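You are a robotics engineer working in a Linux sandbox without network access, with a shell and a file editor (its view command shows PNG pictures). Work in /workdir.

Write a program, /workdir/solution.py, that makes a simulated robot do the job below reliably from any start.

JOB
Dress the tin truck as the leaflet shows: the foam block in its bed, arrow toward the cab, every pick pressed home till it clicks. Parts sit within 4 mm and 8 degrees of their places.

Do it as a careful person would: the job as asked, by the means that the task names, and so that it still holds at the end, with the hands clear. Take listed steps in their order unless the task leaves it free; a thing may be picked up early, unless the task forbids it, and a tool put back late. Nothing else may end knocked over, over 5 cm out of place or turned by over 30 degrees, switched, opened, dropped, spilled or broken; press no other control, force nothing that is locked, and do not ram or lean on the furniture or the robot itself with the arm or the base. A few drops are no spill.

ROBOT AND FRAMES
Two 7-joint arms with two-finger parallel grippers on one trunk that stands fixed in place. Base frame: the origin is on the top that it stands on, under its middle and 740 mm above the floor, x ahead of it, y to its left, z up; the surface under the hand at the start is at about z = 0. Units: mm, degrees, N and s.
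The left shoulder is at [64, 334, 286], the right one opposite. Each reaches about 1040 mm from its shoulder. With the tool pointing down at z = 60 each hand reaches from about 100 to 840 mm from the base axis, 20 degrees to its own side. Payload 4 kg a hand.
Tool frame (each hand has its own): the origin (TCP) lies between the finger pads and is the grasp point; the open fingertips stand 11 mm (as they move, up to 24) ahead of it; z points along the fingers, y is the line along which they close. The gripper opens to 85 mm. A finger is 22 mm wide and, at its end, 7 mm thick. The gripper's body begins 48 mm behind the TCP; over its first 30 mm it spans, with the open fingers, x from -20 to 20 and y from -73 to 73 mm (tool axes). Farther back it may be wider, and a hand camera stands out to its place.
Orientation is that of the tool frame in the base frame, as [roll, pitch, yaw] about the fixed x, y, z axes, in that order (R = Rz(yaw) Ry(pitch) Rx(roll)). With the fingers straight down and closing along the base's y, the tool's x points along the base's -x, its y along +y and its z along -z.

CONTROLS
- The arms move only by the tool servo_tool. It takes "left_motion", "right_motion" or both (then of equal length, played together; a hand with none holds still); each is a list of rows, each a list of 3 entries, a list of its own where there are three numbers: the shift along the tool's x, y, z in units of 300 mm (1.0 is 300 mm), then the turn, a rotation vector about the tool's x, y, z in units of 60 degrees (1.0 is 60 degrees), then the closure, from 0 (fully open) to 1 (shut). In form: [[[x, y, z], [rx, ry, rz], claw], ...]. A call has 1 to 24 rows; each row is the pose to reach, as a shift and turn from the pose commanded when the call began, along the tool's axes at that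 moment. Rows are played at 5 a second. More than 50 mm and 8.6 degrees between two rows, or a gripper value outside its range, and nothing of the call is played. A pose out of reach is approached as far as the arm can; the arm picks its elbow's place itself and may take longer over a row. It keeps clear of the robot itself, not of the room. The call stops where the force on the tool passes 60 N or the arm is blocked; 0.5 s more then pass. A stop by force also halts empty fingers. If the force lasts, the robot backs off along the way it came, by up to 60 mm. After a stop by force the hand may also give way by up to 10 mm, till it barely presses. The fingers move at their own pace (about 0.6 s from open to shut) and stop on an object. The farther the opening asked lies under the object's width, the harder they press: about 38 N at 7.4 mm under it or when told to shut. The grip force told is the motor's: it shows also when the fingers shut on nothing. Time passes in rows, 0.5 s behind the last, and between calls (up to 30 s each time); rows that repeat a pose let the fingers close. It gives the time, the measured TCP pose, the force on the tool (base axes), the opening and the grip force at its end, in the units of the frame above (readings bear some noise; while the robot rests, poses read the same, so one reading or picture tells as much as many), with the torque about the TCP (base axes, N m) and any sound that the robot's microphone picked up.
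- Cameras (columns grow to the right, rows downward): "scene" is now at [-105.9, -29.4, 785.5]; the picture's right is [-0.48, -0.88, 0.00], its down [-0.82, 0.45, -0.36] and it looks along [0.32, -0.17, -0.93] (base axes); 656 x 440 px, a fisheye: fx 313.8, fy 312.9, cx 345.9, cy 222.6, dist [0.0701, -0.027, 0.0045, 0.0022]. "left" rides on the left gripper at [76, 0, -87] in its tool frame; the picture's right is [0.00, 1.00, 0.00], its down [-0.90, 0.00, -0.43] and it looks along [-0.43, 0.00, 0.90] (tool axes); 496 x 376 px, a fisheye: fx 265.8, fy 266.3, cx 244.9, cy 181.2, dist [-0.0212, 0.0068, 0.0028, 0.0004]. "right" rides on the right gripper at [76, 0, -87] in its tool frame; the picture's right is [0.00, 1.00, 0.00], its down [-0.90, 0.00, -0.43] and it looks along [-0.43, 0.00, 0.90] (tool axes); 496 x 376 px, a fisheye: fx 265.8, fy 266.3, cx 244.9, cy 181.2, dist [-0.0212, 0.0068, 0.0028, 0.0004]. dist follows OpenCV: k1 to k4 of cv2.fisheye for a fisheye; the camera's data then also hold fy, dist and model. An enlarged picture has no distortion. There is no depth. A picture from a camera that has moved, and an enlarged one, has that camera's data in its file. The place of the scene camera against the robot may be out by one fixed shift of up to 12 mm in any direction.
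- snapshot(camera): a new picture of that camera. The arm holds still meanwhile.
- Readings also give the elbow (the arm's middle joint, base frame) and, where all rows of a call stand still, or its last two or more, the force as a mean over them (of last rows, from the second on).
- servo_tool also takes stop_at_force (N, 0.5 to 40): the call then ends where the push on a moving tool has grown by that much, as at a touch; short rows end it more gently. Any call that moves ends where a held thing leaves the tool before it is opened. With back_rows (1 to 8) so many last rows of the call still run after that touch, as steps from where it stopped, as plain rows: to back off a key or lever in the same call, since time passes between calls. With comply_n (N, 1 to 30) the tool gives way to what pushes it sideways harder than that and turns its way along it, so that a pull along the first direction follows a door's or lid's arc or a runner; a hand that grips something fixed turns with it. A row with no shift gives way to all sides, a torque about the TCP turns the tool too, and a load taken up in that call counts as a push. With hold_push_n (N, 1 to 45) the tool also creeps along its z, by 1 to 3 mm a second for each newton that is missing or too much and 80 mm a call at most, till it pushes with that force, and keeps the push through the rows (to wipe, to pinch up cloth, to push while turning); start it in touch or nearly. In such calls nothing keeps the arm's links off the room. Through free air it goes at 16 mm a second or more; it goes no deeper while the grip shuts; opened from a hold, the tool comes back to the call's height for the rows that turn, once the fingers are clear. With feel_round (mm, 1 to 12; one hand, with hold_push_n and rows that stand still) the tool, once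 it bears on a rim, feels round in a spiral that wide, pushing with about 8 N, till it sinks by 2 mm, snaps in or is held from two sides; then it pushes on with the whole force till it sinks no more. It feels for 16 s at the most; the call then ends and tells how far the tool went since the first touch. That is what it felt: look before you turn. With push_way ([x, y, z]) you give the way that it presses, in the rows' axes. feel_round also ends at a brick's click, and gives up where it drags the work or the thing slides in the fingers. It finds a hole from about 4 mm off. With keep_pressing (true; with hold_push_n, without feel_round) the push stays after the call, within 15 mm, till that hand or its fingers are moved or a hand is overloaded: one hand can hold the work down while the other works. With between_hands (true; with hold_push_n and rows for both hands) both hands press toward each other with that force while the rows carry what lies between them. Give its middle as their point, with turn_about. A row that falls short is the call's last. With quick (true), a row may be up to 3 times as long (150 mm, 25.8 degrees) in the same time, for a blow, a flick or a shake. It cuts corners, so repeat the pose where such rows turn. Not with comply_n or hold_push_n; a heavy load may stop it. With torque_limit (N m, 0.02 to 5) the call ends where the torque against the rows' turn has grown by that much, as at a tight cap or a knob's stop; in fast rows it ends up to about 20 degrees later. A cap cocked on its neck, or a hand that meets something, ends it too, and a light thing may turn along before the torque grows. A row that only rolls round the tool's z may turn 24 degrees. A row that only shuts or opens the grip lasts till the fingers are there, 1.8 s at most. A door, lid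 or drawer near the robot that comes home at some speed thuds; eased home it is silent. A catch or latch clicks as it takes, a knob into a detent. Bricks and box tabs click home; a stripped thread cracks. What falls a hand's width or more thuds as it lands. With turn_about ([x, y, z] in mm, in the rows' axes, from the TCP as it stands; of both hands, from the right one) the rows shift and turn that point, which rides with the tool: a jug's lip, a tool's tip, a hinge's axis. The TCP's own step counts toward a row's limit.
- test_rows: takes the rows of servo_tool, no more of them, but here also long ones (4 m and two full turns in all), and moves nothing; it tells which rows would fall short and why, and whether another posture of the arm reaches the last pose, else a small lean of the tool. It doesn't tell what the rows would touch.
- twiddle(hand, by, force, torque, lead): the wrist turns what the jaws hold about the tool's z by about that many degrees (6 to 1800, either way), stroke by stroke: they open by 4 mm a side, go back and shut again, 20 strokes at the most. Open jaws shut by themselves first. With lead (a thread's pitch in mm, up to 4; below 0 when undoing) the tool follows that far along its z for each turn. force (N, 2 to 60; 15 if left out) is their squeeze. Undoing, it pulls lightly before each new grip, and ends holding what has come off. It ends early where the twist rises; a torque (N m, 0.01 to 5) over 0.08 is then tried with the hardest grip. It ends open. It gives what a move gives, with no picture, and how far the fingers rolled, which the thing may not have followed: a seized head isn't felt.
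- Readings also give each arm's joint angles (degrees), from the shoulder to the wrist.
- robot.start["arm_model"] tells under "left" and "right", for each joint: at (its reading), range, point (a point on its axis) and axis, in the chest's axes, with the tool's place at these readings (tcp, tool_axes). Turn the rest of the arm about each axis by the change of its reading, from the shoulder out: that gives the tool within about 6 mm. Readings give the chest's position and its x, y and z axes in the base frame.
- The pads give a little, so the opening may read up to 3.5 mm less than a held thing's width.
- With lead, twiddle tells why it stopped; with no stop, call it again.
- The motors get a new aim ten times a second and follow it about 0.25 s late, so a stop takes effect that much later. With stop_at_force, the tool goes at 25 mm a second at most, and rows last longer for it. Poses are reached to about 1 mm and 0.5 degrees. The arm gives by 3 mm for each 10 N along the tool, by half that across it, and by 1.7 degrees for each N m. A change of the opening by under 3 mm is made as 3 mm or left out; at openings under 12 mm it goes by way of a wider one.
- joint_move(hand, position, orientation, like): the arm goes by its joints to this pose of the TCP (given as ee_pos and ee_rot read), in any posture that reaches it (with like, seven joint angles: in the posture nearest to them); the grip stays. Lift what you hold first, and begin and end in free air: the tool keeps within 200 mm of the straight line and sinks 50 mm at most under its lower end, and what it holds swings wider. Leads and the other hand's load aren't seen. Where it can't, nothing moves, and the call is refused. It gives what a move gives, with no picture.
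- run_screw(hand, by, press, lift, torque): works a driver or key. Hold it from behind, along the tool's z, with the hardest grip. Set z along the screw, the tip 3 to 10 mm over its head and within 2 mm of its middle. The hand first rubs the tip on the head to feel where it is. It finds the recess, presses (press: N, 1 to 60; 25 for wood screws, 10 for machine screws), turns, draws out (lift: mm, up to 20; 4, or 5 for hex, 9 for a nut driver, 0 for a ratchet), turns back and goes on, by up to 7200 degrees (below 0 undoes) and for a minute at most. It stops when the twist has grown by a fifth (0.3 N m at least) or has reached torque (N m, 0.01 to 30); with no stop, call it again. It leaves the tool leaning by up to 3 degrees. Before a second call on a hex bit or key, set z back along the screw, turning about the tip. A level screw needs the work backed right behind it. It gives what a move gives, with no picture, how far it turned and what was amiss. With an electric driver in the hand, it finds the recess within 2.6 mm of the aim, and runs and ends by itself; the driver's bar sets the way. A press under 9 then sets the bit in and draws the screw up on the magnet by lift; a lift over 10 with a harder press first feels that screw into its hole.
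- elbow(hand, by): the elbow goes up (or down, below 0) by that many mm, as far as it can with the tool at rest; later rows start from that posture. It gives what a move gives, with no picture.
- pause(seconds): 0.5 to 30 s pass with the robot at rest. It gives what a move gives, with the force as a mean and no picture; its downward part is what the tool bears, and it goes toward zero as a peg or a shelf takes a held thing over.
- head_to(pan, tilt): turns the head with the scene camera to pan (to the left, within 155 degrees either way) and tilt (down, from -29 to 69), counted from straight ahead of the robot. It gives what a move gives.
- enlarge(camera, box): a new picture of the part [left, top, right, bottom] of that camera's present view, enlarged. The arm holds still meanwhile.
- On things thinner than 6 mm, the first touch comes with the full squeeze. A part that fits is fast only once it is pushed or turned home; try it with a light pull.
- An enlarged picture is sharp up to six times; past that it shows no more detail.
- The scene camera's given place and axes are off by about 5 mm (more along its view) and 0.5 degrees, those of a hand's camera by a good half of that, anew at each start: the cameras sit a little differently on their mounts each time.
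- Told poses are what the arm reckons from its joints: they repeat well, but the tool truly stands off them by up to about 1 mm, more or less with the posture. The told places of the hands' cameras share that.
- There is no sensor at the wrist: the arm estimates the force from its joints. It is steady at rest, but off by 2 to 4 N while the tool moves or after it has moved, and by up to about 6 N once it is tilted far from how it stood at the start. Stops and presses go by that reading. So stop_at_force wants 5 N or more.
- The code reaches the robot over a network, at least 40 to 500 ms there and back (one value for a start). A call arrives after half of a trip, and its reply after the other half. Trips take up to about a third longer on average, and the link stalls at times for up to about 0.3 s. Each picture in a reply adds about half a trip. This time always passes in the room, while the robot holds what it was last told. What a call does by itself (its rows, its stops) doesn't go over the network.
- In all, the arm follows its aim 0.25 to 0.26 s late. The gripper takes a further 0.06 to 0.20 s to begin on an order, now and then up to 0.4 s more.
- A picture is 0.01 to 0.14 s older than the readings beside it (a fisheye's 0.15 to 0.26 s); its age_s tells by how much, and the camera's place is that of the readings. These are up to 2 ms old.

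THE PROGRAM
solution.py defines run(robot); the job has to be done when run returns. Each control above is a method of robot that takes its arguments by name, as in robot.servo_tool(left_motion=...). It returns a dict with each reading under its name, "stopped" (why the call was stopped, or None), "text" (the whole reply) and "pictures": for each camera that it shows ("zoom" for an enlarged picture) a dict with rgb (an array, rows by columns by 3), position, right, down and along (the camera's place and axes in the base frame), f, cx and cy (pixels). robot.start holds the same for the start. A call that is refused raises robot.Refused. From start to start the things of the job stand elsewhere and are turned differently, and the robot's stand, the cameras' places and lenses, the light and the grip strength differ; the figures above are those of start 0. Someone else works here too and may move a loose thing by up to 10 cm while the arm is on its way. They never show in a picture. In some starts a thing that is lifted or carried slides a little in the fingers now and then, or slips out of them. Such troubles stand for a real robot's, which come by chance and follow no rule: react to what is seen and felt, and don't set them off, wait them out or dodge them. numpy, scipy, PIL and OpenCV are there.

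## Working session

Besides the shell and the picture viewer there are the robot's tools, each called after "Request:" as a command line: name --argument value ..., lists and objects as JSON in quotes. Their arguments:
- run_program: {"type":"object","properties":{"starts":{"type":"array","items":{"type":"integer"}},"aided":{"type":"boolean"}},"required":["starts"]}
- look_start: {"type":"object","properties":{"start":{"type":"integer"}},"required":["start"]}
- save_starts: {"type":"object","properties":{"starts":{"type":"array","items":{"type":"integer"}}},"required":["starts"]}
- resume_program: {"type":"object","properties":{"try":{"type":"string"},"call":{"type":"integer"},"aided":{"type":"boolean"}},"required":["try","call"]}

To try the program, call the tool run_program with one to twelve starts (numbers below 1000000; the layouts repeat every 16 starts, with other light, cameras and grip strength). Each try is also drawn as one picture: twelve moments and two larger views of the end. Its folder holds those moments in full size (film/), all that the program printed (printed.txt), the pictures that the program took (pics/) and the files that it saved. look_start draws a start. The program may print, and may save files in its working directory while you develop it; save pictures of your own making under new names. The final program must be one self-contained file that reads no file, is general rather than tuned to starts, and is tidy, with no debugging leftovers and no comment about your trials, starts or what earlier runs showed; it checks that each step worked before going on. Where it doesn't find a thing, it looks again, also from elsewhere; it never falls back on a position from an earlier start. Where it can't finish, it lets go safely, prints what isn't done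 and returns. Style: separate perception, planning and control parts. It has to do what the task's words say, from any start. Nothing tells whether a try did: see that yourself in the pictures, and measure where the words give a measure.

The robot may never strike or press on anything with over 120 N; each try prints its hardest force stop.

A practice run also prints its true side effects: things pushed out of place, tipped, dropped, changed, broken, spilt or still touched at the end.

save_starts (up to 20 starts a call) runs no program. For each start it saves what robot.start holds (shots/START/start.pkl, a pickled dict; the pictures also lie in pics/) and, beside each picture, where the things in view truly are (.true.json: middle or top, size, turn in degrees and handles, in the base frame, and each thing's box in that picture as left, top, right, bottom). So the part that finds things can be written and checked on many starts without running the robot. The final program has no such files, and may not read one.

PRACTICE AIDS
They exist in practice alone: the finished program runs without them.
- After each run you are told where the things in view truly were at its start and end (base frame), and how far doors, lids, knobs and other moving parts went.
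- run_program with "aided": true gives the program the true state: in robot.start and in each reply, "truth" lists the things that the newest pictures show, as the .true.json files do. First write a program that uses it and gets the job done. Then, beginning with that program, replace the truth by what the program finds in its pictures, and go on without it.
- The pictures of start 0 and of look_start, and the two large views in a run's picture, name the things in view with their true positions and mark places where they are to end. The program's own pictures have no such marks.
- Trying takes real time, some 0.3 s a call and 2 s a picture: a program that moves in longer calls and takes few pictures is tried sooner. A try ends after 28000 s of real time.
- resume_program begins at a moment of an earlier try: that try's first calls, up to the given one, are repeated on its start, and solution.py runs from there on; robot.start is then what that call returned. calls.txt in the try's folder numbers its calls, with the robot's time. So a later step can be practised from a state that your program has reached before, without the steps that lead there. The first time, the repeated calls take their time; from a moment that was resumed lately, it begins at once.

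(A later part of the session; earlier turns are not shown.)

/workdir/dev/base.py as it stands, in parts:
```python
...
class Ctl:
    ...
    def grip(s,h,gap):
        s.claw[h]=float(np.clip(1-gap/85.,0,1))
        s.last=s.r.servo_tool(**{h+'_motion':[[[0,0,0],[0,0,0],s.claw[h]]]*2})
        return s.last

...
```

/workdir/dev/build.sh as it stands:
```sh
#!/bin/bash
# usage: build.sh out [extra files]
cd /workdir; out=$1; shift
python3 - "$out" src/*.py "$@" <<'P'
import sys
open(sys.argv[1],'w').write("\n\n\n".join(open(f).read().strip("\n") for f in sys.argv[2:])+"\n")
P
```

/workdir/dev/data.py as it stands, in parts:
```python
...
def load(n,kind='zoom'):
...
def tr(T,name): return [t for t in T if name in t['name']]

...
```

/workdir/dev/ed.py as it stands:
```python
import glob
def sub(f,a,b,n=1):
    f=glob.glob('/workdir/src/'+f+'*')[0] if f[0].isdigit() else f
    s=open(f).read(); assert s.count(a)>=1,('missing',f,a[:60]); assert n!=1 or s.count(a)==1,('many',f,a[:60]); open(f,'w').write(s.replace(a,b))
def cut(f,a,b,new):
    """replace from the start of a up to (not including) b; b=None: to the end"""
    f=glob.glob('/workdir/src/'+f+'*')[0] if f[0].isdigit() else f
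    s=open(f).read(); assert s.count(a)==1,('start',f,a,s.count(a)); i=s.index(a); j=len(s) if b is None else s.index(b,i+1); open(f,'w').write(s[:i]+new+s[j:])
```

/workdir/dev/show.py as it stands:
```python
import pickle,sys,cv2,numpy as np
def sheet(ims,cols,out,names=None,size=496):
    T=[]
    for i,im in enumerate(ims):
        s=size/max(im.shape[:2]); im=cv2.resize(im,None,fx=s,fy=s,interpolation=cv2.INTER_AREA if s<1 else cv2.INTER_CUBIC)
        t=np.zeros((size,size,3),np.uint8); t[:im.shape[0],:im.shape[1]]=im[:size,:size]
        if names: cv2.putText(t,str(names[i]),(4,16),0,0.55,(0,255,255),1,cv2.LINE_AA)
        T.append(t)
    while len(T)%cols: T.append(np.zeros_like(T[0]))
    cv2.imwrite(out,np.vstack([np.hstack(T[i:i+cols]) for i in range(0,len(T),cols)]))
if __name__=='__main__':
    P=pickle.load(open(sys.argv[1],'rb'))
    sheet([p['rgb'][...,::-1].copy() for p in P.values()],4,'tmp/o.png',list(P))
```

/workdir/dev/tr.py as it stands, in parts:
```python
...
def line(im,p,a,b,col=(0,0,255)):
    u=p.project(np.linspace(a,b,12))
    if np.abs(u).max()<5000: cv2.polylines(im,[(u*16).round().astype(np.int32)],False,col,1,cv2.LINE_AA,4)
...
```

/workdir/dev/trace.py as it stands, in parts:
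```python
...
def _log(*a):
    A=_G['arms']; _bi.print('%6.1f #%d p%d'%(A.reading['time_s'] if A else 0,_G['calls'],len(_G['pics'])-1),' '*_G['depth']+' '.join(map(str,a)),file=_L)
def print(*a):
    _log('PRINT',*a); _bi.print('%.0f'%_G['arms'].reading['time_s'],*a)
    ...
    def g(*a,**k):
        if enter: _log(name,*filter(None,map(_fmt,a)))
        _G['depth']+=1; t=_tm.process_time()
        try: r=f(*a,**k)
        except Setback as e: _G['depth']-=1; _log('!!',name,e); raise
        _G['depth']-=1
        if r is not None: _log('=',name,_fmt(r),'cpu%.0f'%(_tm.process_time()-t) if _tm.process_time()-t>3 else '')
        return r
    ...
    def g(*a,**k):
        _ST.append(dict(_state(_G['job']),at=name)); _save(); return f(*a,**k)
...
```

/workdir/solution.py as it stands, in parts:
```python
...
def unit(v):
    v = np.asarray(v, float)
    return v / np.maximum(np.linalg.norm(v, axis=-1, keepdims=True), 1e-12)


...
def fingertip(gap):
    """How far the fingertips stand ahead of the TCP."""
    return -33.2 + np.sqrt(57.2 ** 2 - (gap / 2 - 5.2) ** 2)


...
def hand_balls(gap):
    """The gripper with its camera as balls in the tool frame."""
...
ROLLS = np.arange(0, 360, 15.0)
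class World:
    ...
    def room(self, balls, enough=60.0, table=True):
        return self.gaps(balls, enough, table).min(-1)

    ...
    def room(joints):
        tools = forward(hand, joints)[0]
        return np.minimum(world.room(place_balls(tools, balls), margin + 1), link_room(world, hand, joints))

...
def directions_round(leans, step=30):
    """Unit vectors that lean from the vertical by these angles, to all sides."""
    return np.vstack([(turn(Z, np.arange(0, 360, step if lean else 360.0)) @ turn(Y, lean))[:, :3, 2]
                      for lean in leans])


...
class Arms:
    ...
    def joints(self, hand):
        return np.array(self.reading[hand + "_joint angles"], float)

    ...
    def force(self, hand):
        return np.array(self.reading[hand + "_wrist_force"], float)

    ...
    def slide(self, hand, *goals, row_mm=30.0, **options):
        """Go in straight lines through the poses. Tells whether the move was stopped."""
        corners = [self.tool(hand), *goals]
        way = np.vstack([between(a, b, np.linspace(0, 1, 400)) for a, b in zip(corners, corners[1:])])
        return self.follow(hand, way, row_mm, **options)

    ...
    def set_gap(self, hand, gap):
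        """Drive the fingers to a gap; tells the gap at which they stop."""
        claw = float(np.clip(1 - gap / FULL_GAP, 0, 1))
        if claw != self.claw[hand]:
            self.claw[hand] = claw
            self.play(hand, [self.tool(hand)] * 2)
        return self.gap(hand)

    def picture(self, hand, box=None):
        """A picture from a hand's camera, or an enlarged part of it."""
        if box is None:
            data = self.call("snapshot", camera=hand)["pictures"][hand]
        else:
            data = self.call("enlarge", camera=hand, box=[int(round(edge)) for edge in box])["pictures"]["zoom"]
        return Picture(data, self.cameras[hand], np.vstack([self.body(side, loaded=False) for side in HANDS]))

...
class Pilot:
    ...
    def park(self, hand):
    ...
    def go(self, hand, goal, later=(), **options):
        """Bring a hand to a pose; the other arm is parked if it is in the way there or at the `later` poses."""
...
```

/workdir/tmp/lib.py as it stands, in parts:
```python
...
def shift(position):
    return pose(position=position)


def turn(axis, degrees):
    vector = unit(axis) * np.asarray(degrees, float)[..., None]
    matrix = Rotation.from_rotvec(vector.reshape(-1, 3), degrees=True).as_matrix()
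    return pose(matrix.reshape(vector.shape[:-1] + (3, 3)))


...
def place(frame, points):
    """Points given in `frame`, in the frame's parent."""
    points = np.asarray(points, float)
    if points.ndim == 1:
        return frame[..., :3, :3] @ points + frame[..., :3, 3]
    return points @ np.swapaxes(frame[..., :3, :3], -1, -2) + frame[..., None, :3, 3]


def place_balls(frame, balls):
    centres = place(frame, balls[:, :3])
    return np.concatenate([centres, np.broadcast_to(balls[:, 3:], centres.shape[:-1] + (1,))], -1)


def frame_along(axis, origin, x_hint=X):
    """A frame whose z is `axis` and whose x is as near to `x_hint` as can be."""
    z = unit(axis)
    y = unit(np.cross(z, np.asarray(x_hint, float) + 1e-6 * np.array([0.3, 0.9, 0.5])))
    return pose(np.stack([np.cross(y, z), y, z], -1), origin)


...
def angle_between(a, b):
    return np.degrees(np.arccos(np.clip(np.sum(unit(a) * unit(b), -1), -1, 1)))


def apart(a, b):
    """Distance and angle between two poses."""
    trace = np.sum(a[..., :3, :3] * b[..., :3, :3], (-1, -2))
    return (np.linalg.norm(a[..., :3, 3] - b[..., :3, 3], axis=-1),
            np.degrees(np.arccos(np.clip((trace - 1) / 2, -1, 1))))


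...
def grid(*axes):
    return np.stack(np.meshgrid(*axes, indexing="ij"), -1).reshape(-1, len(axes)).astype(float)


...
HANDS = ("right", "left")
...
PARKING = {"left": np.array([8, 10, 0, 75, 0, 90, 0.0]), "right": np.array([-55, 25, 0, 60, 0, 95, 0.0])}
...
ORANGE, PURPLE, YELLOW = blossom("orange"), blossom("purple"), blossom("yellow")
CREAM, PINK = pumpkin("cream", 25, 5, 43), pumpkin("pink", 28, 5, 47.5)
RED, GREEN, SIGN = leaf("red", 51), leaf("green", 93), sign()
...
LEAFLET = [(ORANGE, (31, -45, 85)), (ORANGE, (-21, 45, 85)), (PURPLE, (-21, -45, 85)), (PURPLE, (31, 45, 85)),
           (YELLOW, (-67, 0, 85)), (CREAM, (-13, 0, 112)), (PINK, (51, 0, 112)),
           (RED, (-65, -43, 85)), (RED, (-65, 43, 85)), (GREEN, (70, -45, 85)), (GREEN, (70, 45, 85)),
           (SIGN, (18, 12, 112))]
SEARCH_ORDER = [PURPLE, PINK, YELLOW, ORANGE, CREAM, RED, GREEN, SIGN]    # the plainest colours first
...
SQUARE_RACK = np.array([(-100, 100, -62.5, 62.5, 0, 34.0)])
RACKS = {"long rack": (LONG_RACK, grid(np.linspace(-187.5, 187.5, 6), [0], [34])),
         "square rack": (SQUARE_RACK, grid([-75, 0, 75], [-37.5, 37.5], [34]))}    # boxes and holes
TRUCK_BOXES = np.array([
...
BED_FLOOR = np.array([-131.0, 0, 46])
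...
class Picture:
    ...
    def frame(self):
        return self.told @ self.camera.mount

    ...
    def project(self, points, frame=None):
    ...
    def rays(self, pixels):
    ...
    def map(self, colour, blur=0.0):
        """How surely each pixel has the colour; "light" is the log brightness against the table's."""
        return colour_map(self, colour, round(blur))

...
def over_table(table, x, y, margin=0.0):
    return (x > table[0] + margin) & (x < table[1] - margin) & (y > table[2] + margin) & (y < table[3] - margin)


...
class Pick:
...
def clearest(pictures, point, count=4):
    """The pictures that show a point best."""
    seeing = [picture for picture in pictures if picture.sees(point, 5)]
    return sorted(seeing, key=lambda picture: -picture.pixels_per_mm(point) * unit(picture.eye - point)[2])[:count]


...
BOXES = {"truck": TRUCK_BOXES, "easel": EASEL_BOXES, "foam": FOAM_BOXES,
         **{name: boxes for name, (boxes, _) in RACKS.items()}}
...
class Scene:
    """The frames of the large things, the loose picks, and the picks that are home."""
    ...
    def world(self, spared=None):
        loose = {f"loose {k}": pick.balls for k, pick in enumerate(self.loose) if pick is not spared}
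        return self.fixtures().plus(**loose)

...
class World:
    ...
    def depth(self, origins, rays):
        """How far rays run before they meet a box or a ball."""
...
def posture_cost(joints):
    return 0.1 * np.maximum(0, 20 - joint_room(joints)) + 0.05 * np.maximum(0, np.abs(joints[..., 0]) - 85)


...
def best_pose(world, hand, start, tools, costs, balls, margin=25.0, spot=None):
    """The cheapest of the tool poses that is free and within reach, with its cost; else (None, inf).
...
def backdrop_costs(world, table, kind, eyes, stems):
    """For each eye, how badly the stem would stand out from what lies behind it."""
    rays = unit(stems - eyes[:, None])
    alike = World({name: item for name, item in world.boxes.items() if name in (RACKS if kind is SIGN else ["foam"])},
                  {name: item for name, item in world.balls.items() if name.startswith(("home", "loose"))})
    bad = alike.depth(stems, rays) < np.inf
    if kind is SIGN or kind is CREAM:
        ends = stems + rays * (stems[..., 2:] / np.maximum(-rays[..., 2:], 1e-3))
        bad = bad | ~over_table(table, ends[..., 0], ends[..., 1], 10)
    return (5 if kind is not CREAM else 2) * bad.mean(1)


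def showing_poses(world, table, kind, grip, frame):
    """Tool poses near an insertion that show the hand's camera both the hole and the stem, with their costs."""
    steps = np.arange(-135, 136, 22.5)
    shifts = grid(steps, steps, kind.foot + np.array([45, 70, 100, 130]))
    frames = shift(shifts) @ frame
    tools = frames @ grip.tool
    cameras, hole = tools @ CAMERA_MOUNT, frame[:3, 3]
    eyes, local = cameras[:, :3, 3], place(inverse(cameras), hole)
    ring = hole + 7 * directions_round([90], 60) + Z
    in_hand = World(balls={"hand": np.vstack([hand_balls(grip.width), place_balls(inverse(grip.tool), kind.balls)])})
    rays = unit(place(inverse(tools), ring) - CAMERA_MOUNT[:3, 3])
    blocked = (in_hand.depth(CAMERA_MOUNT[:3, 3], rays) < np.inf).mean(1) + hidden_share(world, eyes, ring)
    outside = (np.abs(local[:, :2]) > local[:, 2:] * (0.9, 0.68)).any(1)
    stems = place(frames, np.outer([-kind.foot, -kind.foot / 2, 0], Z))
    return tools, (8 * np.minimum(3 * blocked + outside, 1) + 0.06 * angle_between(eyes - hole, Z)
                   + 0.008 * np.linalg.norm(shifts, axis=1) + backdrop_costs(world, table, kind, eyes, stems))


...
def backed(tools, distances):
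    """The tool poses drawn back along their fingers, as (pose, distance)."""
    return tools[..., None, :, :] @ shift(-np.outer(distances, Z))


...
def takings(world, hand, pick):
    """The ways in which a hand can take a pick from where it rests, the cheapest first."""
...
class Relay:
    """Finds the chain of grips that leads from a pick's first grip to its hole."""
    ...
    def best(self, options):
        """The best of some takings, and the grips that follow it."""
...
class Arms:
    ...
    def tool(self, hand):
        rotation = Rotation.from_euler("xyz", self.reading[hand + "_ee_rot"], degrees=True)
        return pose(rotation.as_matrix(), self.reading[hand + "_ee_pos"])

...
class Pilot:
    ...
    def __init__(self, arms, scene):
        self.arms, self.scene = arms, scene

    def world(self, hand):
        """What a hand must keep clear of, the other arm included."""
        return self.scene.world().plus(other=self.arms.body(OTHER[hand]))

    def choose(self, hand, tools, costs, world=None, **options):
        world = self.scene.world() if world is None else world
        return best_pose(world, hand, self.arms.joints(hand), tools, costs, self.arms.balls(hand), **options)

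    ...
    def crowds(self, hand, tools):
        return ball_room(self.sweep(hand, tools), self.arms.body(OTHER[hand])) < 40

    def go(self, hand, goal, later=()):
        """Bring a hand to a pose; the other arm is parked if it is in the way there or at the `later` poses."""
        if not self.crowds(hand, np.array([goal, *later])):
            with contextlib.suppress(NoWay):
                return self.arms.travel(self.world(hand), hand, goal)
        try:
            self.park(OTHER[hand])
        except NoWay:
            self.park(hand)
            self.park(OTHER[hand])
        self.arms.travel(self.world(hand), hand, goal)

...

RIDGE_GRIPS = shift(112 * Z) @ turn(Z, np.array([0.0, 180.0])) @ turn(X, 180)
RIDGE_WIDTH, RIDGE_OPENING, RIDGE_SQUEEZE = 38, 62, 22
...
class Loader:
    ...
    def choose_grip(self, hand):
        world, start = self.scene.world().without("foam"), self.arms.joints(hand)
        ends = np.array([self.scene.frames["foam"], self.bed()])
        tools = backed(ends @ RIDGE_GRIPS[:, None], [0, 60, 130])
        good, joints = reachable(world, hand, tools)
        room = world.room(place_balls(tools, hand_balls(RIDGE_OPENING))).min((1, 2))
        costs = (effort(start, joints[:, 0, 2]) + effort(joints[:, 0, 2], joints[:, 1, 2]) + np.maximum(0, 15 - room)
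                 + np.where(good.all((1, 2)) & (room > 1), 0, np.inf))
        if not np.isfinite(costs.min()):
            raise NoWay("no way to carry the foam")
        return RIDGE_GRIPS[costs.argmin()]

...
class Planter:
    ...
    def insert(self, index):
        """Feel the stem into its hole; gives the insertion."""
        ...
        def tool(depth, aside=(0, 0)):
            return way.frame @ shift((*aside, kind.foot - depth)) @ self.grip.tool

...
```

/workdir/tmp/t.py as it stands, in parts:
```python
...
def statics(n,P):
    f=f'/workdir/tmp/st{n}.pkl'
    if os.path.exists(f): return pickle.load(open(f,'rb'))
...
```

```bash
cd /workdir; export OMP_NUM_THREADS=1 OPENBLAS_NUM_THREADS=1; cat > tmp/e.py <<'E'
import sys; sys.path.insert(0,'dev')
from ed import *
# foam grips
sub('72','RIDGE_GRIPS = shift(112 * Z) @ turn(Z, np.array([0.0, 180.0])) @ turn(X, 180)','RIDGE_GRIPS = np.array([shift(112 * Z) @ turn(Z, roll) @ turn(Y, lean) @ turn(X, 180)\n                        for roll in (0, 180) for lean in (0, -12, 12)])')
sub('72','tools = backed(ends @ RIDGE_GRIPS[:, None], [0, 60, 130])','tools = shift(np.outer([0, 60, 130], Z)) @ (ends @ RIDGE_GRIPS[:, None])[:, :, None]')
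sub('72','''                 + np.where(good''','''                 + 0.3 * angle_between(RIDGE_GRIPS[:, :3, 2], -Z) + posture_cost(joints).max((1, 2))
                 + np.where(good''')
# backdrop
cut('52','    bad = alike.depth','def showing_poses','''    ends = stems + rays * (stems[..., 2:] / np.maximum(-rays[..., 2:], 1e-3))
    off_table = ~over_table(table, ends[..., 0], ends[..., 1], 10)
    return (8 * (alike.depth(stems, rays) < np.inf) + {SIGN: 5, CREAM: 2}.get(kind, 0) * off_table).mean(1)


''')
# pilot: shun used poses
sub('62','''        self.arms, self.scene = arms, scene
''','''        self.arms, self.scene = arms, scene
        self.used = []    # poses that were tried for the present step; another try should differ
''')
sub('62','''        return best_pose(world, hand''','''        for side, tool in self.used:
            distance, angle = apart(tools, tool)
            costs = costs + 3 * (side == hand) * (distance < 70) * (angle < 30)
        return best_pose(world, hand''')
sub('62','''        if not self.crowds(hand, np.array([goal, *later])):''','''        self.used.append((hand, goal))
        if not self.crowds(hand, np.array([goal, *later])):''')
E
python3 tmp/e.py; (python3 tmp/pl.py 16 17 18 19 20 21 22 23 > tmp/p1.txt 2>&1 &  sleep 3; python3 tmp/pl.py 24 25 26 27 28 29 30 31 > tmp/p2.txt 2>&1; wait); cat tmp/p1.txt tmp/p2.txt
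```

```text
16 ora:R s-70>h28 c10 | ora:L s90>h28 c6 | pur:R h28 c5 | pur:L s-90>h28 c12 | yel:R s-90>h28 c6 | cre:L s90>h28 c6 | pin:R s90>h18 c7 | red:R s90>h30 c10 drag | red:L s-70>h15 c12 drag | gre:R s90>h15 c7 | gre:R s90>h15 c15 | sig:R h15 c0 13
17 ora:L s-90>h38 c8 | ora:R s90>h28 c6 | pur:R h28 c5 | pur:FAIL(80 opts, last 0/3) | yel:R s90>h28 c6 | cre:R s-90>h28 c6 | pin:R s-70>h18 c17 drag | red:R s90>h30 c15 drag | red:L s-90>h15 c9 | gre:FAIL(0 opts, last 12/12) | gre:R s90>h0 c8 | sig:R h15 c0 13
18 ora:R h38 c3 | ora:L s-90>h28 c6 | pur:R s-90>h28 c10 | pur:R h28 c5 | yel:R s-90>h28 c6 | cre:R s90>h28 c6 | pin:R s-70>h18 c8 | red:FAIL(0 opts, last 6/12) | red:R s-90>h-15 c8 | gre:R s-90>h15 c11 | gre:R s110>h30 c15 | sig:R h15 c0 13
19 ora:L s-90>h38 c8 | ora:R h38 c2 | pur:R s-90>h28 c10 | pur:R h48 c9 | yel:R s-90>h28 c6 | cre:R s-90>h28 c6 | pin:R s90>h18 c8 | red:L s90>h15 c7 | red:R s-70>s-90>h15 c18 | gre:R s90>h15 c9 drag | gre:R s110>h0 c13 drag | sig:R h15 c0 12
20 ora:L s-90>h38 c8 | ora:L s90>h28 c6 | pur:R s90>h28 c11 | pur:L s90>h28 c11 | yel:R s-90>h28 c6 | cre:R s-90>h28 c6 | pin:R h28 c2 | red:L s90>h15 c7 | red:R s-90>h-15 c8 | gre:R s-90>h15 c15 drag | gre:R s-90>h30 c8 | sig:R h15 c0 13
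21 ora:L s90>h38 c8 | ora:R s-90>h28 c6 | pur:R s-90>h28 c10 | pur:L s90>h28 c12 | yel:FAIL(0 opts, last 4/4) | cre:L s-90>h28 c6 | pin:R h18 c1 | red:R s-90>h30 c8 | red:L s90>h15 c9 | gre:R s110>h15 c9 | gre:R s-90>h0 c8 | sig:R h15 c0 12
22 ora:R s90>h28 c9 | ora:R h38 c1 | pur:R s90>h28 c10 | pur:L s90>h28 c11 | yel:R h28 c0 | cre:R s90>h28 c6 | pin:R h115>h18 c8 | red:R s-90>h30 c8 | red:L s-90>h15 c7 | gre:R s-90>h15 c14 | gre:R s90>h15 c8 | sig:R h15 c0 15
23 ora:L s-90>h38 c8 | ora:R h28 c3 drag | pur:R s90>h28 c10 | pur:FAIL(104 opts, last 0/3) | yel:R h48 c4 | cre:FAIL(0 opts, last 4/4) | pin:R s-90>h18 c7 | red:R s-90>h30 c9 | red:L s-90>h15 c9 | gre:R s-90>h15 c7 | gre:R s90>h0 c7 | sig:R h15 c0 11
24 ora:R h38 c3 | ora:R s-90>h28 c6 | pur:L s-90>h28 c10 | pur:L s90>h28 c12 | yel:R s-90>h28 c6 | cre:R h28 c0 | pin:R s-90>h18 c8 | red:L s-90>h15 c8 | red:FAIL(0 opts, last 0/12) | gre:R s-90>h15 c7 | gre:R s90>h0 c8 | sig:R h15 c0 14
25 ora:L s-90>h38 c8 | ora:L h48 c3 | pur:R s-90>h28 c11 | pur:L s-90>h28 c11 | yel:R s-90>h28 c10 | cre:R s90>h28 c6 | pin:R h28 c1 | red:L s-90>h15 c7 | red:R s90>h30 c8 | gre:FAIL(0 opts, last 10/12) | gre:R s70>h15 c12 | sig:R h15 c0 13
26 ora:L s90>h38 c8 | ora:R h28 c0 | pur:R s-90>h28 c13 | pur:R s90>h18 c12 | yel:R s-90>h28 c6 | cre:R h-115>h28 c7 | pin:R s110>h18 c8 | red:R s90>h30 c8 | gre:R s-90>h15 c7 | gre:R s-90>h15 c7 | sig:R h15 c0 12
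27 ora:L s-90>h38 c8 | ora:L s-90>h28 c7 | pur:R h28 c5 | pur:L s-90>h28 c11 | yel:R h28 c0 | cre:L s-90>h28 c6 | pin:R h28 c5 | red:R s90>h15 c8 | red:R s90>h30 c8 | gre:R s110>h15 c9 | gre:R s90>h0 c9 | sig:R h15 c1 15
28 ora:L s90>h38 c8 | ora:R s-90>h28 c6 | pur:R h48 c5 | pur:L s-90>h28 c12 | yel:R h28 c2 | cre:L s90>h28 c6 | pin:R h18 c2 | red:R s110>h30 c10 | red:L s-90>h15 c9 | gre:R s-90>h15 c8 | gre:R s90>h0 c9 drag | sig:R h15 c0 13
29 ora:R s-70>h28 c13 | ora:R s90>h28 c6 | pur:R s90>h28 c10 | pur:L s-90>h28 c11 | yel:L h28 c1 | cre:R s-90>h28 c6 | pin:R h48 c7 | red:R s-90>h15 c7 | red:R h15 c2 drag | gre:L s-90>h15 c8 | gre:R s-90>h0 c8 | sig:R h15 c0 12
30 ora:L s-90>h38 c8 | ora:R s90>h18 c7 | pur:R s90>h28 c11 | pur:L s-90>h28 c11 | yel:R s-90>h28 c6 | cre:R s-90>h28 c6 | pin:R h48 c3 | red:FAIL(0 opts, last 6/12) | gre:R s90>h15 c9 | sig:R h15 c0 11
31 ora:L s-90>h38 c8 | ora:R h38 c1 | pur:R s-90>h28 c10 | pur:R h115>s-90>h28 c19 | yel:R s90>h28 c6 | cre:R h28 c0 | pin:R s-90>h18 c7 | red:L s90>h15 c7 | red:R h15 c2 drag | gre:R s110>h15 c11 | gre:R s-90>h0 c8 | sig:R h15 c0 13
```

```bash
cd /workdir; export OMP_NUM_THREADS=1 OPENBLAS_NUM_THREADS=1; cat > tmp/hard.py <<'E'
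import sys; sys.path[:0]=['/workdir/dev','/workdir/tmp']
from data import *
from t import statics,worldof
np.set_printoptions(precision=0,suppress=True,linewidth=200)
def picks_of(n):
    S=statics(n,None); picks=[Pick(SEARCH_ORDER[k],f,s) for k,f,s in pickle.load(open(f'/workdir/tmp/pk{n}.pkl','rb'))]
    return S,picks
if __name__=='__main__':
  ims=[];names=[]
  for n,kind,k in ((17,GREEN,0),(18,RED,0),(21,YELLOW,0),(23,CREAM,0),(24,RED,1),(25,GREEN,0),(30,RED,0),(26,RED,-1),(30,RED,-1),(30,GREEN,-1),(17,PURPLE,1),(23,PURPLE,1)):
    P,T=load(n,'all'); S,picks=picks_of(n); c=[p for p in picks if p.kind is kind]; tt=tr(T,kind.name)
    if k>=0: t=min(tt,key=lambda t:np.linalg.norm(t['centre']-c[k].middle))
    else: t=max(tt,key=lambda t:min(np.linalg.norm(t['centre']-p.middle) for p in c))
    m=np.array(t['centre']); print(n,kind.name,m,t['tilt'],t['yaw'],len(tt), c[k].middle,c[k].frame[:3,2]*100)
    p=clearest(P,m,1)[0]; g=grid(np.linspace(150,-150,400),np.linspace(150,-150,400),[0])+m
    ims.append(cv2.remap(p.rgb[...,::-1],p.project(g).reshape(400,400,2).astype('f4'),None,cv2.INTER_CUBIC)); names.append(f'{n} {kind.name}')
  sheet(ims,4,'tmp/a.png',names,400)
E
python3 tmp/hard.py
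```

```text
17 green leaf [ 213. -531.   43.] 88 -134.0 2 [ 214. -532.   37.] [-71.  70.   3.]
18 red leaf [ 314. -408.    6.] 92 97.0 2 [ 318. -408.   -5.] [99. 12. -2.]
21 yellow blossom [ 567. -224.   23.] 90 115.0 1 [ 567. -225.   36.] [ 42. -84. -34.]
23 cream pumpkin [ 451. -104.   24.] 84 50.0 1 [450. -98.  24.] [ 53. -81.  26.]
24 red leaf [ 206. -398.    6.] 92 58.0 2 [ 210. -399.   -5.] [ 85. -53.  -2.]
25 green leaf [ 252. -163.    6.] 91 -35.0 2 [ 251. -164.   14.] [-59. -81.  -3.]
30 red leaf [461. -82.   6.] 92 -176.0 2 [464. -83.   6.] [-9. 99.  5.]
26 red leaf [447. -94.  53.] 43 36.0 2 [ 199. -718.   -1.] [60. 80. -4.]
30 red leaf [ 315. -332.    6.] 92 107.0 2 [464. -83.   6.] [-9. 99.  5.]
30 green leaf [ 297. -475.   99.] 0 14.0 2 [ 215. -632.    6.] [-20. -98.   1.]
17 purple blossom [ 339. -616.   23.] 90 21.0 2 [ 336. -620.   19.] [-92. -37. -13.]
23 purple blossom [ 338. -891.   33.] 136 155.0 2 [ 340. -882.   35.] [ 16.  73. -67.]
```

View /workdir/tmp/a.png

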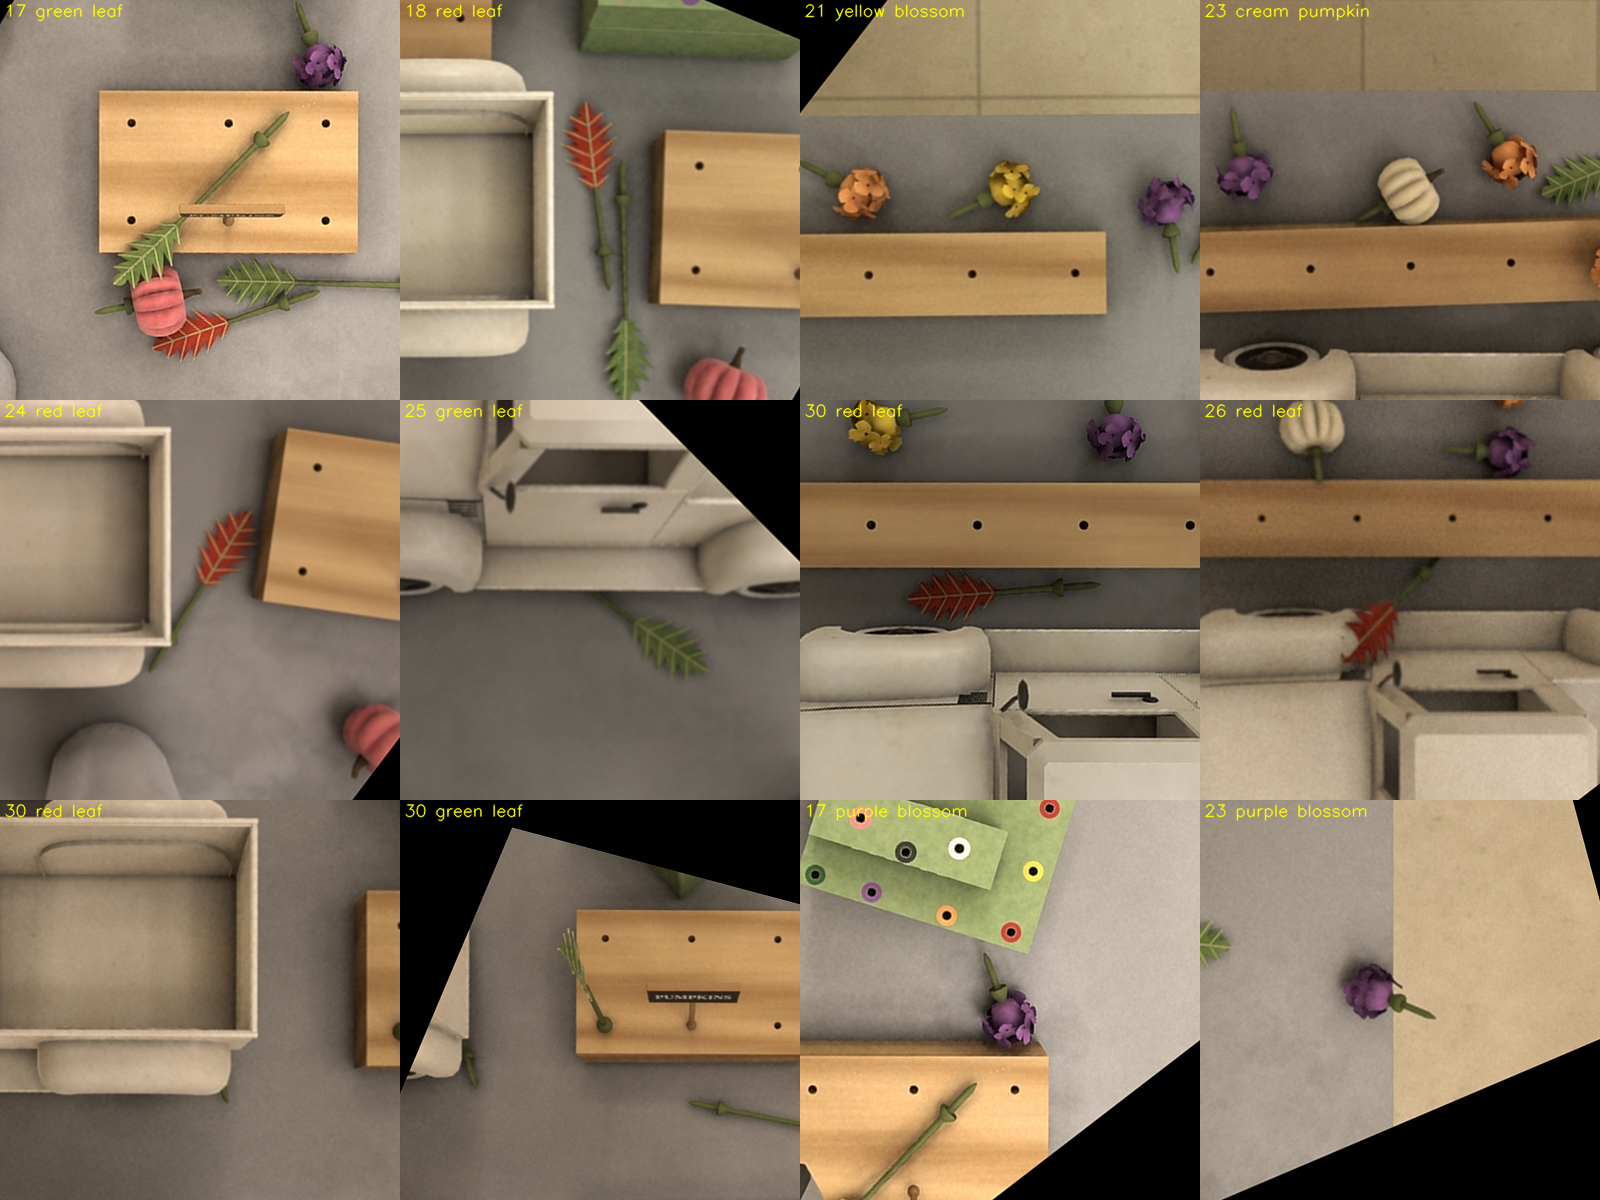

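```bash
cd /workdir; export OMP_NUM_THREADS=1 OPENBLAS_NUM_THREADS=1; cat > tmp/mk.py <<'E'
import sys; sys.path[:0]=['/workdir/dev','/workdir/tmp']
from hard import *
ALL={}
for n in range(16,32):
    P,T=load(n,'zoom'); S,picks=picks_of(n); out=[]
    names={'truck':'truck','easel':'easel','foam':'foam','long rack':'long','square rack':'square'}; frames={k:S[v] for k,v in names.items()}
    for kind in SEARCH_ORDER:
        tt=tr(T,kind.name if kind is not SIGN else 'sign pick')
        if len(tt)!=sum(k is kind for k,_ in LEAFLET): print(n,kind.name,'count',len(tt))
        for t in tt:
            L={CREAM:77,PINK:82}.get(kind,kind.top+kind.foot); c=[p for p in picks if p.kind is kind and np.linalg.norm(p.middle-t['centre'])<30]
            head=t['yaw']-90
            if c and t['tilt']>5 and not(kind.flat and abs(t['tilt']-91)<3): head=np.degrees(np.arctan2(c[0].frame[1,2],c[0].frame[0,2]))
            F=(turn(Z,head+90)@turn(X,t['tilt']))
            if kind.flat and t['tilt']>5 and abs(t['tilt']-91)>=3 and c: F=frame_along(F[:3,2],0*Z,c[0].frame[:3,0])
            F=shift(t['centre'])@F@shift((kind.foot-L/2)*Z); b=place_balls(F,kind.balls); low=(b[:,2]-b[:,3]).min()
            if low<0: F=shift(-low*Z)@F
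            out.append((SEARCH_ORDER.index(kind),F))
            if not c: print(n,kind.name,'no estimate',t['centre'],t['tilt'])
    ALL[n]=dict(table=S['table'],frames=frames,picks=out)
pickle.dump(ALL,open('tmp/exact.pkl','wb'))
print(sorted((round(place(F,SEARCH_ORDER[k].head*Z)[1]),round(place(F,SEARCH_ORDER[k].head*Z)[0])) for A in ALL.values() for k,F in A['picks'])[-5:])
import itertools
im=np.full((800,1500,3),255,'u1')
for A in ALL.values():
    for k,F in A['picks']:
        K=SEARCH_ORDER[k]; a,b=place(F,[K.tip,K.top*Z]); f=lambda p:(int(450-p[1]),int(720-p[0]))
        cv2.line(im,f(a),f(b),COL[{'black':'grey'}.get(K.colour,K.colour)],2); cv2.circle(im,f(b),4,(0,0,0),1)
    for nm,B in BOXES.items():
        c=place(A['frames'][nm],grid([B[:,0].min(),B[:,1].max()],[B[:,2].min(),B[:,3].max()],[0]))[[0,1,3,2]]
        cv2.polylines(im,[np.array([f(p) for p in c])],True,(200,200,200),1)
cv2.imwrite('tmp/a.png',im)
E
python3 tmp/mk.py
```

```text
16 sign no estimate [266.0, -591.0, 69.0] 0
17 sign no estimate [197.0, -550.0, 69.0] 0
18 sign no estimate [255.0, -549.0, 69.0] 0
19 sign no estimate [197.0, -550.0, 69.0] 0
20 sign no estimate [247.0, -550.0, 69.0] 0
22 sign no estimate [308.0, -511.0, 69.0] 0
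23 sign no estimate [197.0, -550.0, 69.0] 0
24 sign no estimate [211.0, -541.0, 69.0] 0
25 sign no estimate [313.0, -504.0, 69.0] 0
26 red leaf no estimate [447.0, -94.0, 53.0] 43
26 sign no estimate [297.0, -550.0, 69.0] 0
27 sign no estimate [211.0, -456.0, 69.0] 0
28 sign no estimate [197.0, -550.0, 69.0] 0
29 sign no estimate [247.0, -500.0, 69.0] 0
30 red leaf no estimate [315.0, -332.0, 6.0] 92
30 green leaf no estimate [297.0, -475.0, 99.0] 0
30 sign no estimate [297.0, -550.0, 69.0] 0
31 sign no estimate [197.0, -586.0, 69.0] 0
[(229, 498), (230, 510), (247, 471), (249, 424), (280, 458)]
```

View /workdir/tmp/a.png

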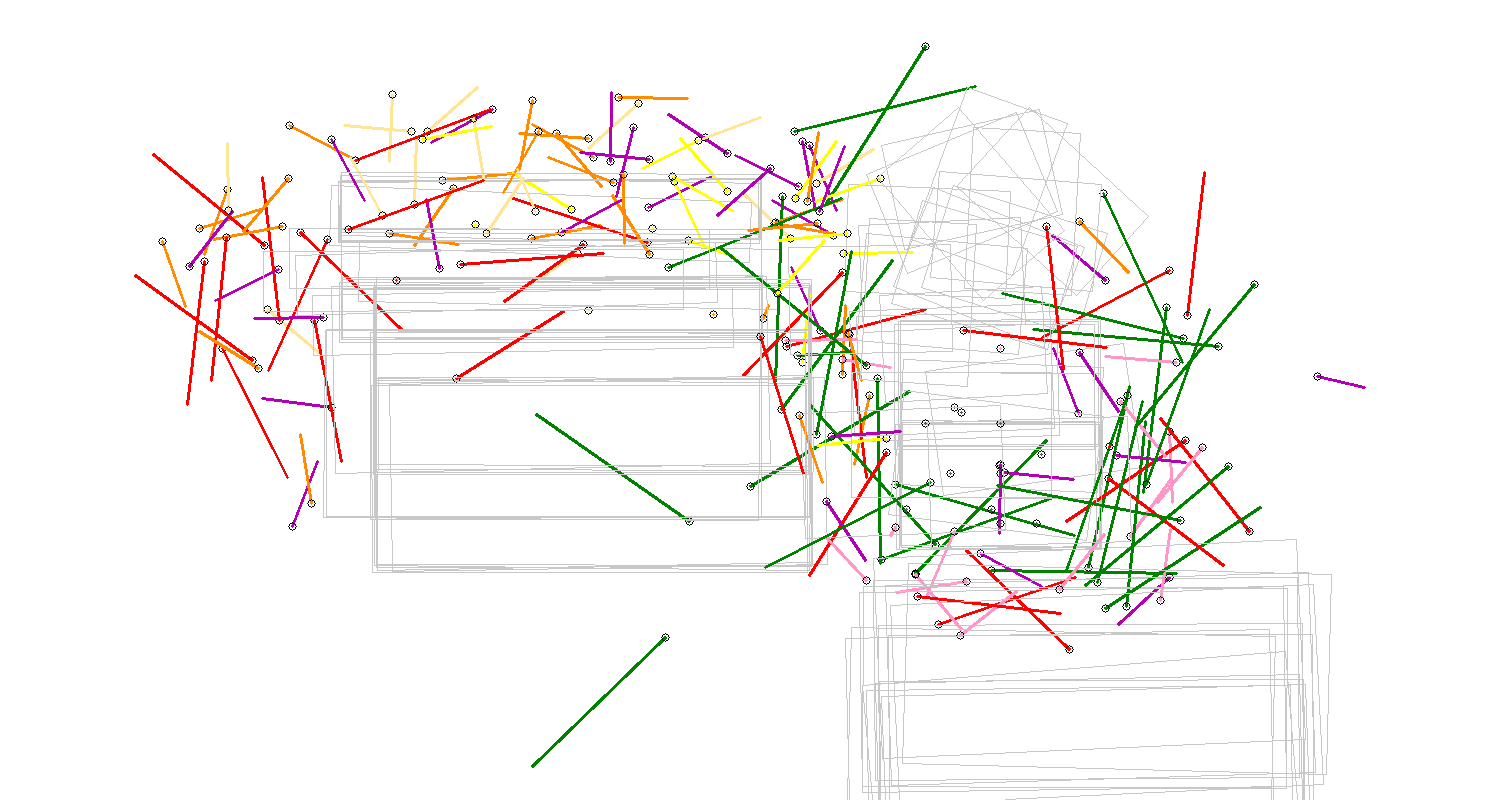

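```bash
cd /workdir; export OMP_NUM_THREADS=1 OPENBLAS_NUM_THREADS=1; cat > tmp/pl.py <<'E'
import sys,time,os; sys.path[:0]=['/workdir/dev','/workdir/tmp']
from tr import *
ALL=pickle.load(open('/workdir/tmp/exact.pkl','rb'))
def lean(g): 
    z=-g.tool[:3,2]; a=angle_between(z,Z); return round(a*(1 if g.tool[2,0]<0 else -1))
def scene(n):
    A=ALL[n]; s=Scene(); s.table=A['table']; s.frames=dict(A['frames']); s.frames['foam']=s.frames['truck']@shift(BED_FLOOR); s.loaded=True
    s.loose=[Pick(SEARCH_ORDER[k],F) for k,F in A['picks']]; return s
def upto(n,i):
    s=scene(n)
    for j in range(i): s.loose.remove([p for p in s.loose if p.kind is LEAFLET[j][0]][0]); s.home[j]=LEAFLET[j][0]
    return s,[p for p in s.loose if p.kind is LEAFLET[i][0]][0]
if __name__=='__main__':
  for n in map(int,sys.argv[1:]):
    out=[]; t0=time.time()
    for i,(kind,hole) in enumerate(LEAFLET):
        s,p=upto(n,i); w=s.world(p)
        opts=sorted(sum((takings(w,h,p) for h in HANDS),[]),key=lambda o:o.cost)
        R=Relay(w,kind,s.hole(i),PARKING)
        try:
            cost,o,rest=R.best(opts)
            if cost>12.5 or len(rest)>1 or len(opts)<3: out.append('%d%s:%s %s%d%s c%.0f n%d'%(i,kind.name[:3],o.hand[0].upper(),o.grip.part[0],lean(o.grip),''.join('>%s%d'%(g.part[0],lean(g)) for g in rest),cost,len(opts))+(' drag' if np.linalg.norm(o.departure[0])>3 else ''))
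        except Setback as e: out.append('%d%s:FAIL(%d opts, last %d/%d)'%(i,kind.name[:3],len(opts),len(R.last['left']),len(R.last['right'])))
    print(n,' | '.join(out),round(time.time()-t0),flush=True)
E
cat > tmp/pall.sh <<'E'
export OMP_NUM_THREADS=1 OPENBLAS_NUM_THREADS=1; cd /workdir; dev/build.sh tmp/lib.py; export NOBUILD=1
python3 $1 16 17 18 19 20 21 22 23 > tmp/p1.txt 2>&1 & python3 $1 24 25 26 27 28 29 30 31 > tmp/p2.txt 2>&1; wait; cat tmp/p1.txt tmp/p2.txt
E
bash tmp/pall.sh tmp/pl.py
```

```text
16  12
17 6pin:R s-70>h18 c16 n2 drag | 7red:FAIL(0 opts, last 10/12) | 9gre:FAIL(0 opts, last 12/12) 11
18 3pur:FAIL(117 opts, last 0/3) | 7red:FAIL(0 opts, last 6/12) | 10gre:R s-70>h30 c15 n2 12
19 3pur:L h115>h28 c14 n66 14
20 10gre:R s-70>h30 c15 n3 drag 13
21 4yel:R h90>h18 c14 n2 14
22 10gre:R s-90>h15 c13 n4 17
23 5cre:FAIL(0 opts, last 4/4) 15
24 7red:FAIL(0 opts, last 10/12) 12
25 9gre:FAIL(0 opts, last 10/12) | 10gre:R s-70>h15 c13 n10 13
26 3pur:R s-90>h18 c15 n38 12
27 6pin:FAIL(0 opts, last 2/4) 14
28 0ora:R h-115>s90>h38 c16 n62 15
29 0ora:R s70>h28 c13 n4 13
30 7red:FAIL(0 opts, last 6/12) | 8red:FAIL(0 opts, last 10/12) 13
31 3pur:FAIL(130 opts, last 0/3) | 10gre:R s-70>h30 c13 n1 14
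```

```bash
cd /workdir; export OMP_NUM_THREADS=1 OPENBLAS_NUM_THREADS=1; cat > dev/mkx.py <<'E'
# writes dev/known.py: exact scenes for experiments
import pickle,sys,numpy as np
A=pickle.load(open('/workdir/tmp/exact.pkl','rb'))
r=lambda F:np.round(F,4).tolist()
D={n:dict(table=r(a['table']),frames={k:r(v) for k,v in a['frames'].items()},picks=[(k,r(F)) for k,F in a['picks']]) for n,a in A.items()}
open('/workdir/dev/known.py','w').write('_KNOWN=%r\n'%D+'''
def _know(job):
    T=job.arms.reading['truth']
    def bad(D): return sum(min(np.linalg.norm(np.array(F)[:2,3]-t['centre'][:2]) for F in D['frames'].values()) for t in T if 'rack' in t['name'] or 'foam' in t['name'] or 'tin truck' in t['name'])
    n=min(_KNOWN,key=lambda n:bad(_KNOWN[n])); D=_KNOWN[n]; s=job.scene; _log('layout',n)
    s.table=np.array(D['table']); s.frames={k:np.array(v) for k,v in D['frames'].items()}; s.loose=[Pick(SEARCH_ORDER[k],np.array(F),0.7) for k,F in D['picks']]
    return n
''')
E
python3 dev/mkx.py; cat > dev/x3.py <<'E'
def _script(job):
    _know(job); A,S,Pi=job.arms,job.scene,job.pilot
    def where(kind,near):
        A.picture(hand); t=min((t for t in _G['truth'] if kind.name in t['name']),key=lambda t:np.linalg.norm(t['centre']-near)); return np.array(t['centre']),t['yaw'],t['tilt']
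    for kind,lean,dist in ((RED,0,40),(GREEN,0,40),(GREEN,45,40),(CREAM,0,30),(YELLOW,0,30)):
        c=[p for p in S.loose if p.kind is kind and not hasattr(p,'done')]
        p=max(c,key=lambda p:S.world(p).room(np.array([[*p.head,0]]),200,False)); p.done=1
        top=p.head*(1,1,0)+Z*(8 if kind.flat else kind.girth)
        R=turn(Z,ROLLS)@turn(Y,lean)@turn(X,180); R=np.concatenate([R,R@turn(Z,180)])
        T=shift(top+Z*11*np.sin(np.radians(lean)))@R@shift(-fingertip(0)*Z)
        ch=[(*best_pose(S.world(p),h,A.joints(h),shift(4*Z)@T,0.,hand_balls(0),2),h) for h in HANDS]; g,_,hand=min(ch,key=lambda c:c[1])
        if g is None: print('none',kind.name); continue
        try:
            A.set_gap(hand,0); Pi.go(hand,shift(60*Z)@g); b=where(kind,p.middle)
            A.slide(hand,shift(4*Z)@g); A.slide(hand,shift(-9*Z)@g,row_mm=1,stop_at_force=6)
            print(kind.name,lean,'touch',(A.tool(hand)[2,3]-g[2,3]+4).round(1),A.force(hand))
            A.slide(hand,shift(-1.5*Z)@A.tool(hand)); f0=A.force(hand)
            dirs=directions_round([90],30); d=-unit(g[:3,2]*(1,1,0)) if lean else max(dirs,key=lambda d:S.world(p).room(place_balls(shift(d*dist),p.balls),100,False))
            A.slide(hand,shift(d*dist)@A.tool(hand),row_mm=4,stop_at_force=20); f1=A.force(hand)
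            A.slide(hand,shift(60*Z)@A.tool(hand)); a=where(kind,p.middle)
            print(' forces',f0,f1,'wanted',d*dist,'moved',a[0]-b[0],b[1:],a[1:])
        except Setback as e: print(e)
    for h in HANDS: Pi.park(h)
E
dev/build.sh solution.py dev/trace.py dev/known.py dev/x3.py; python3 -c "import solution"
```

```text
(no output)
```

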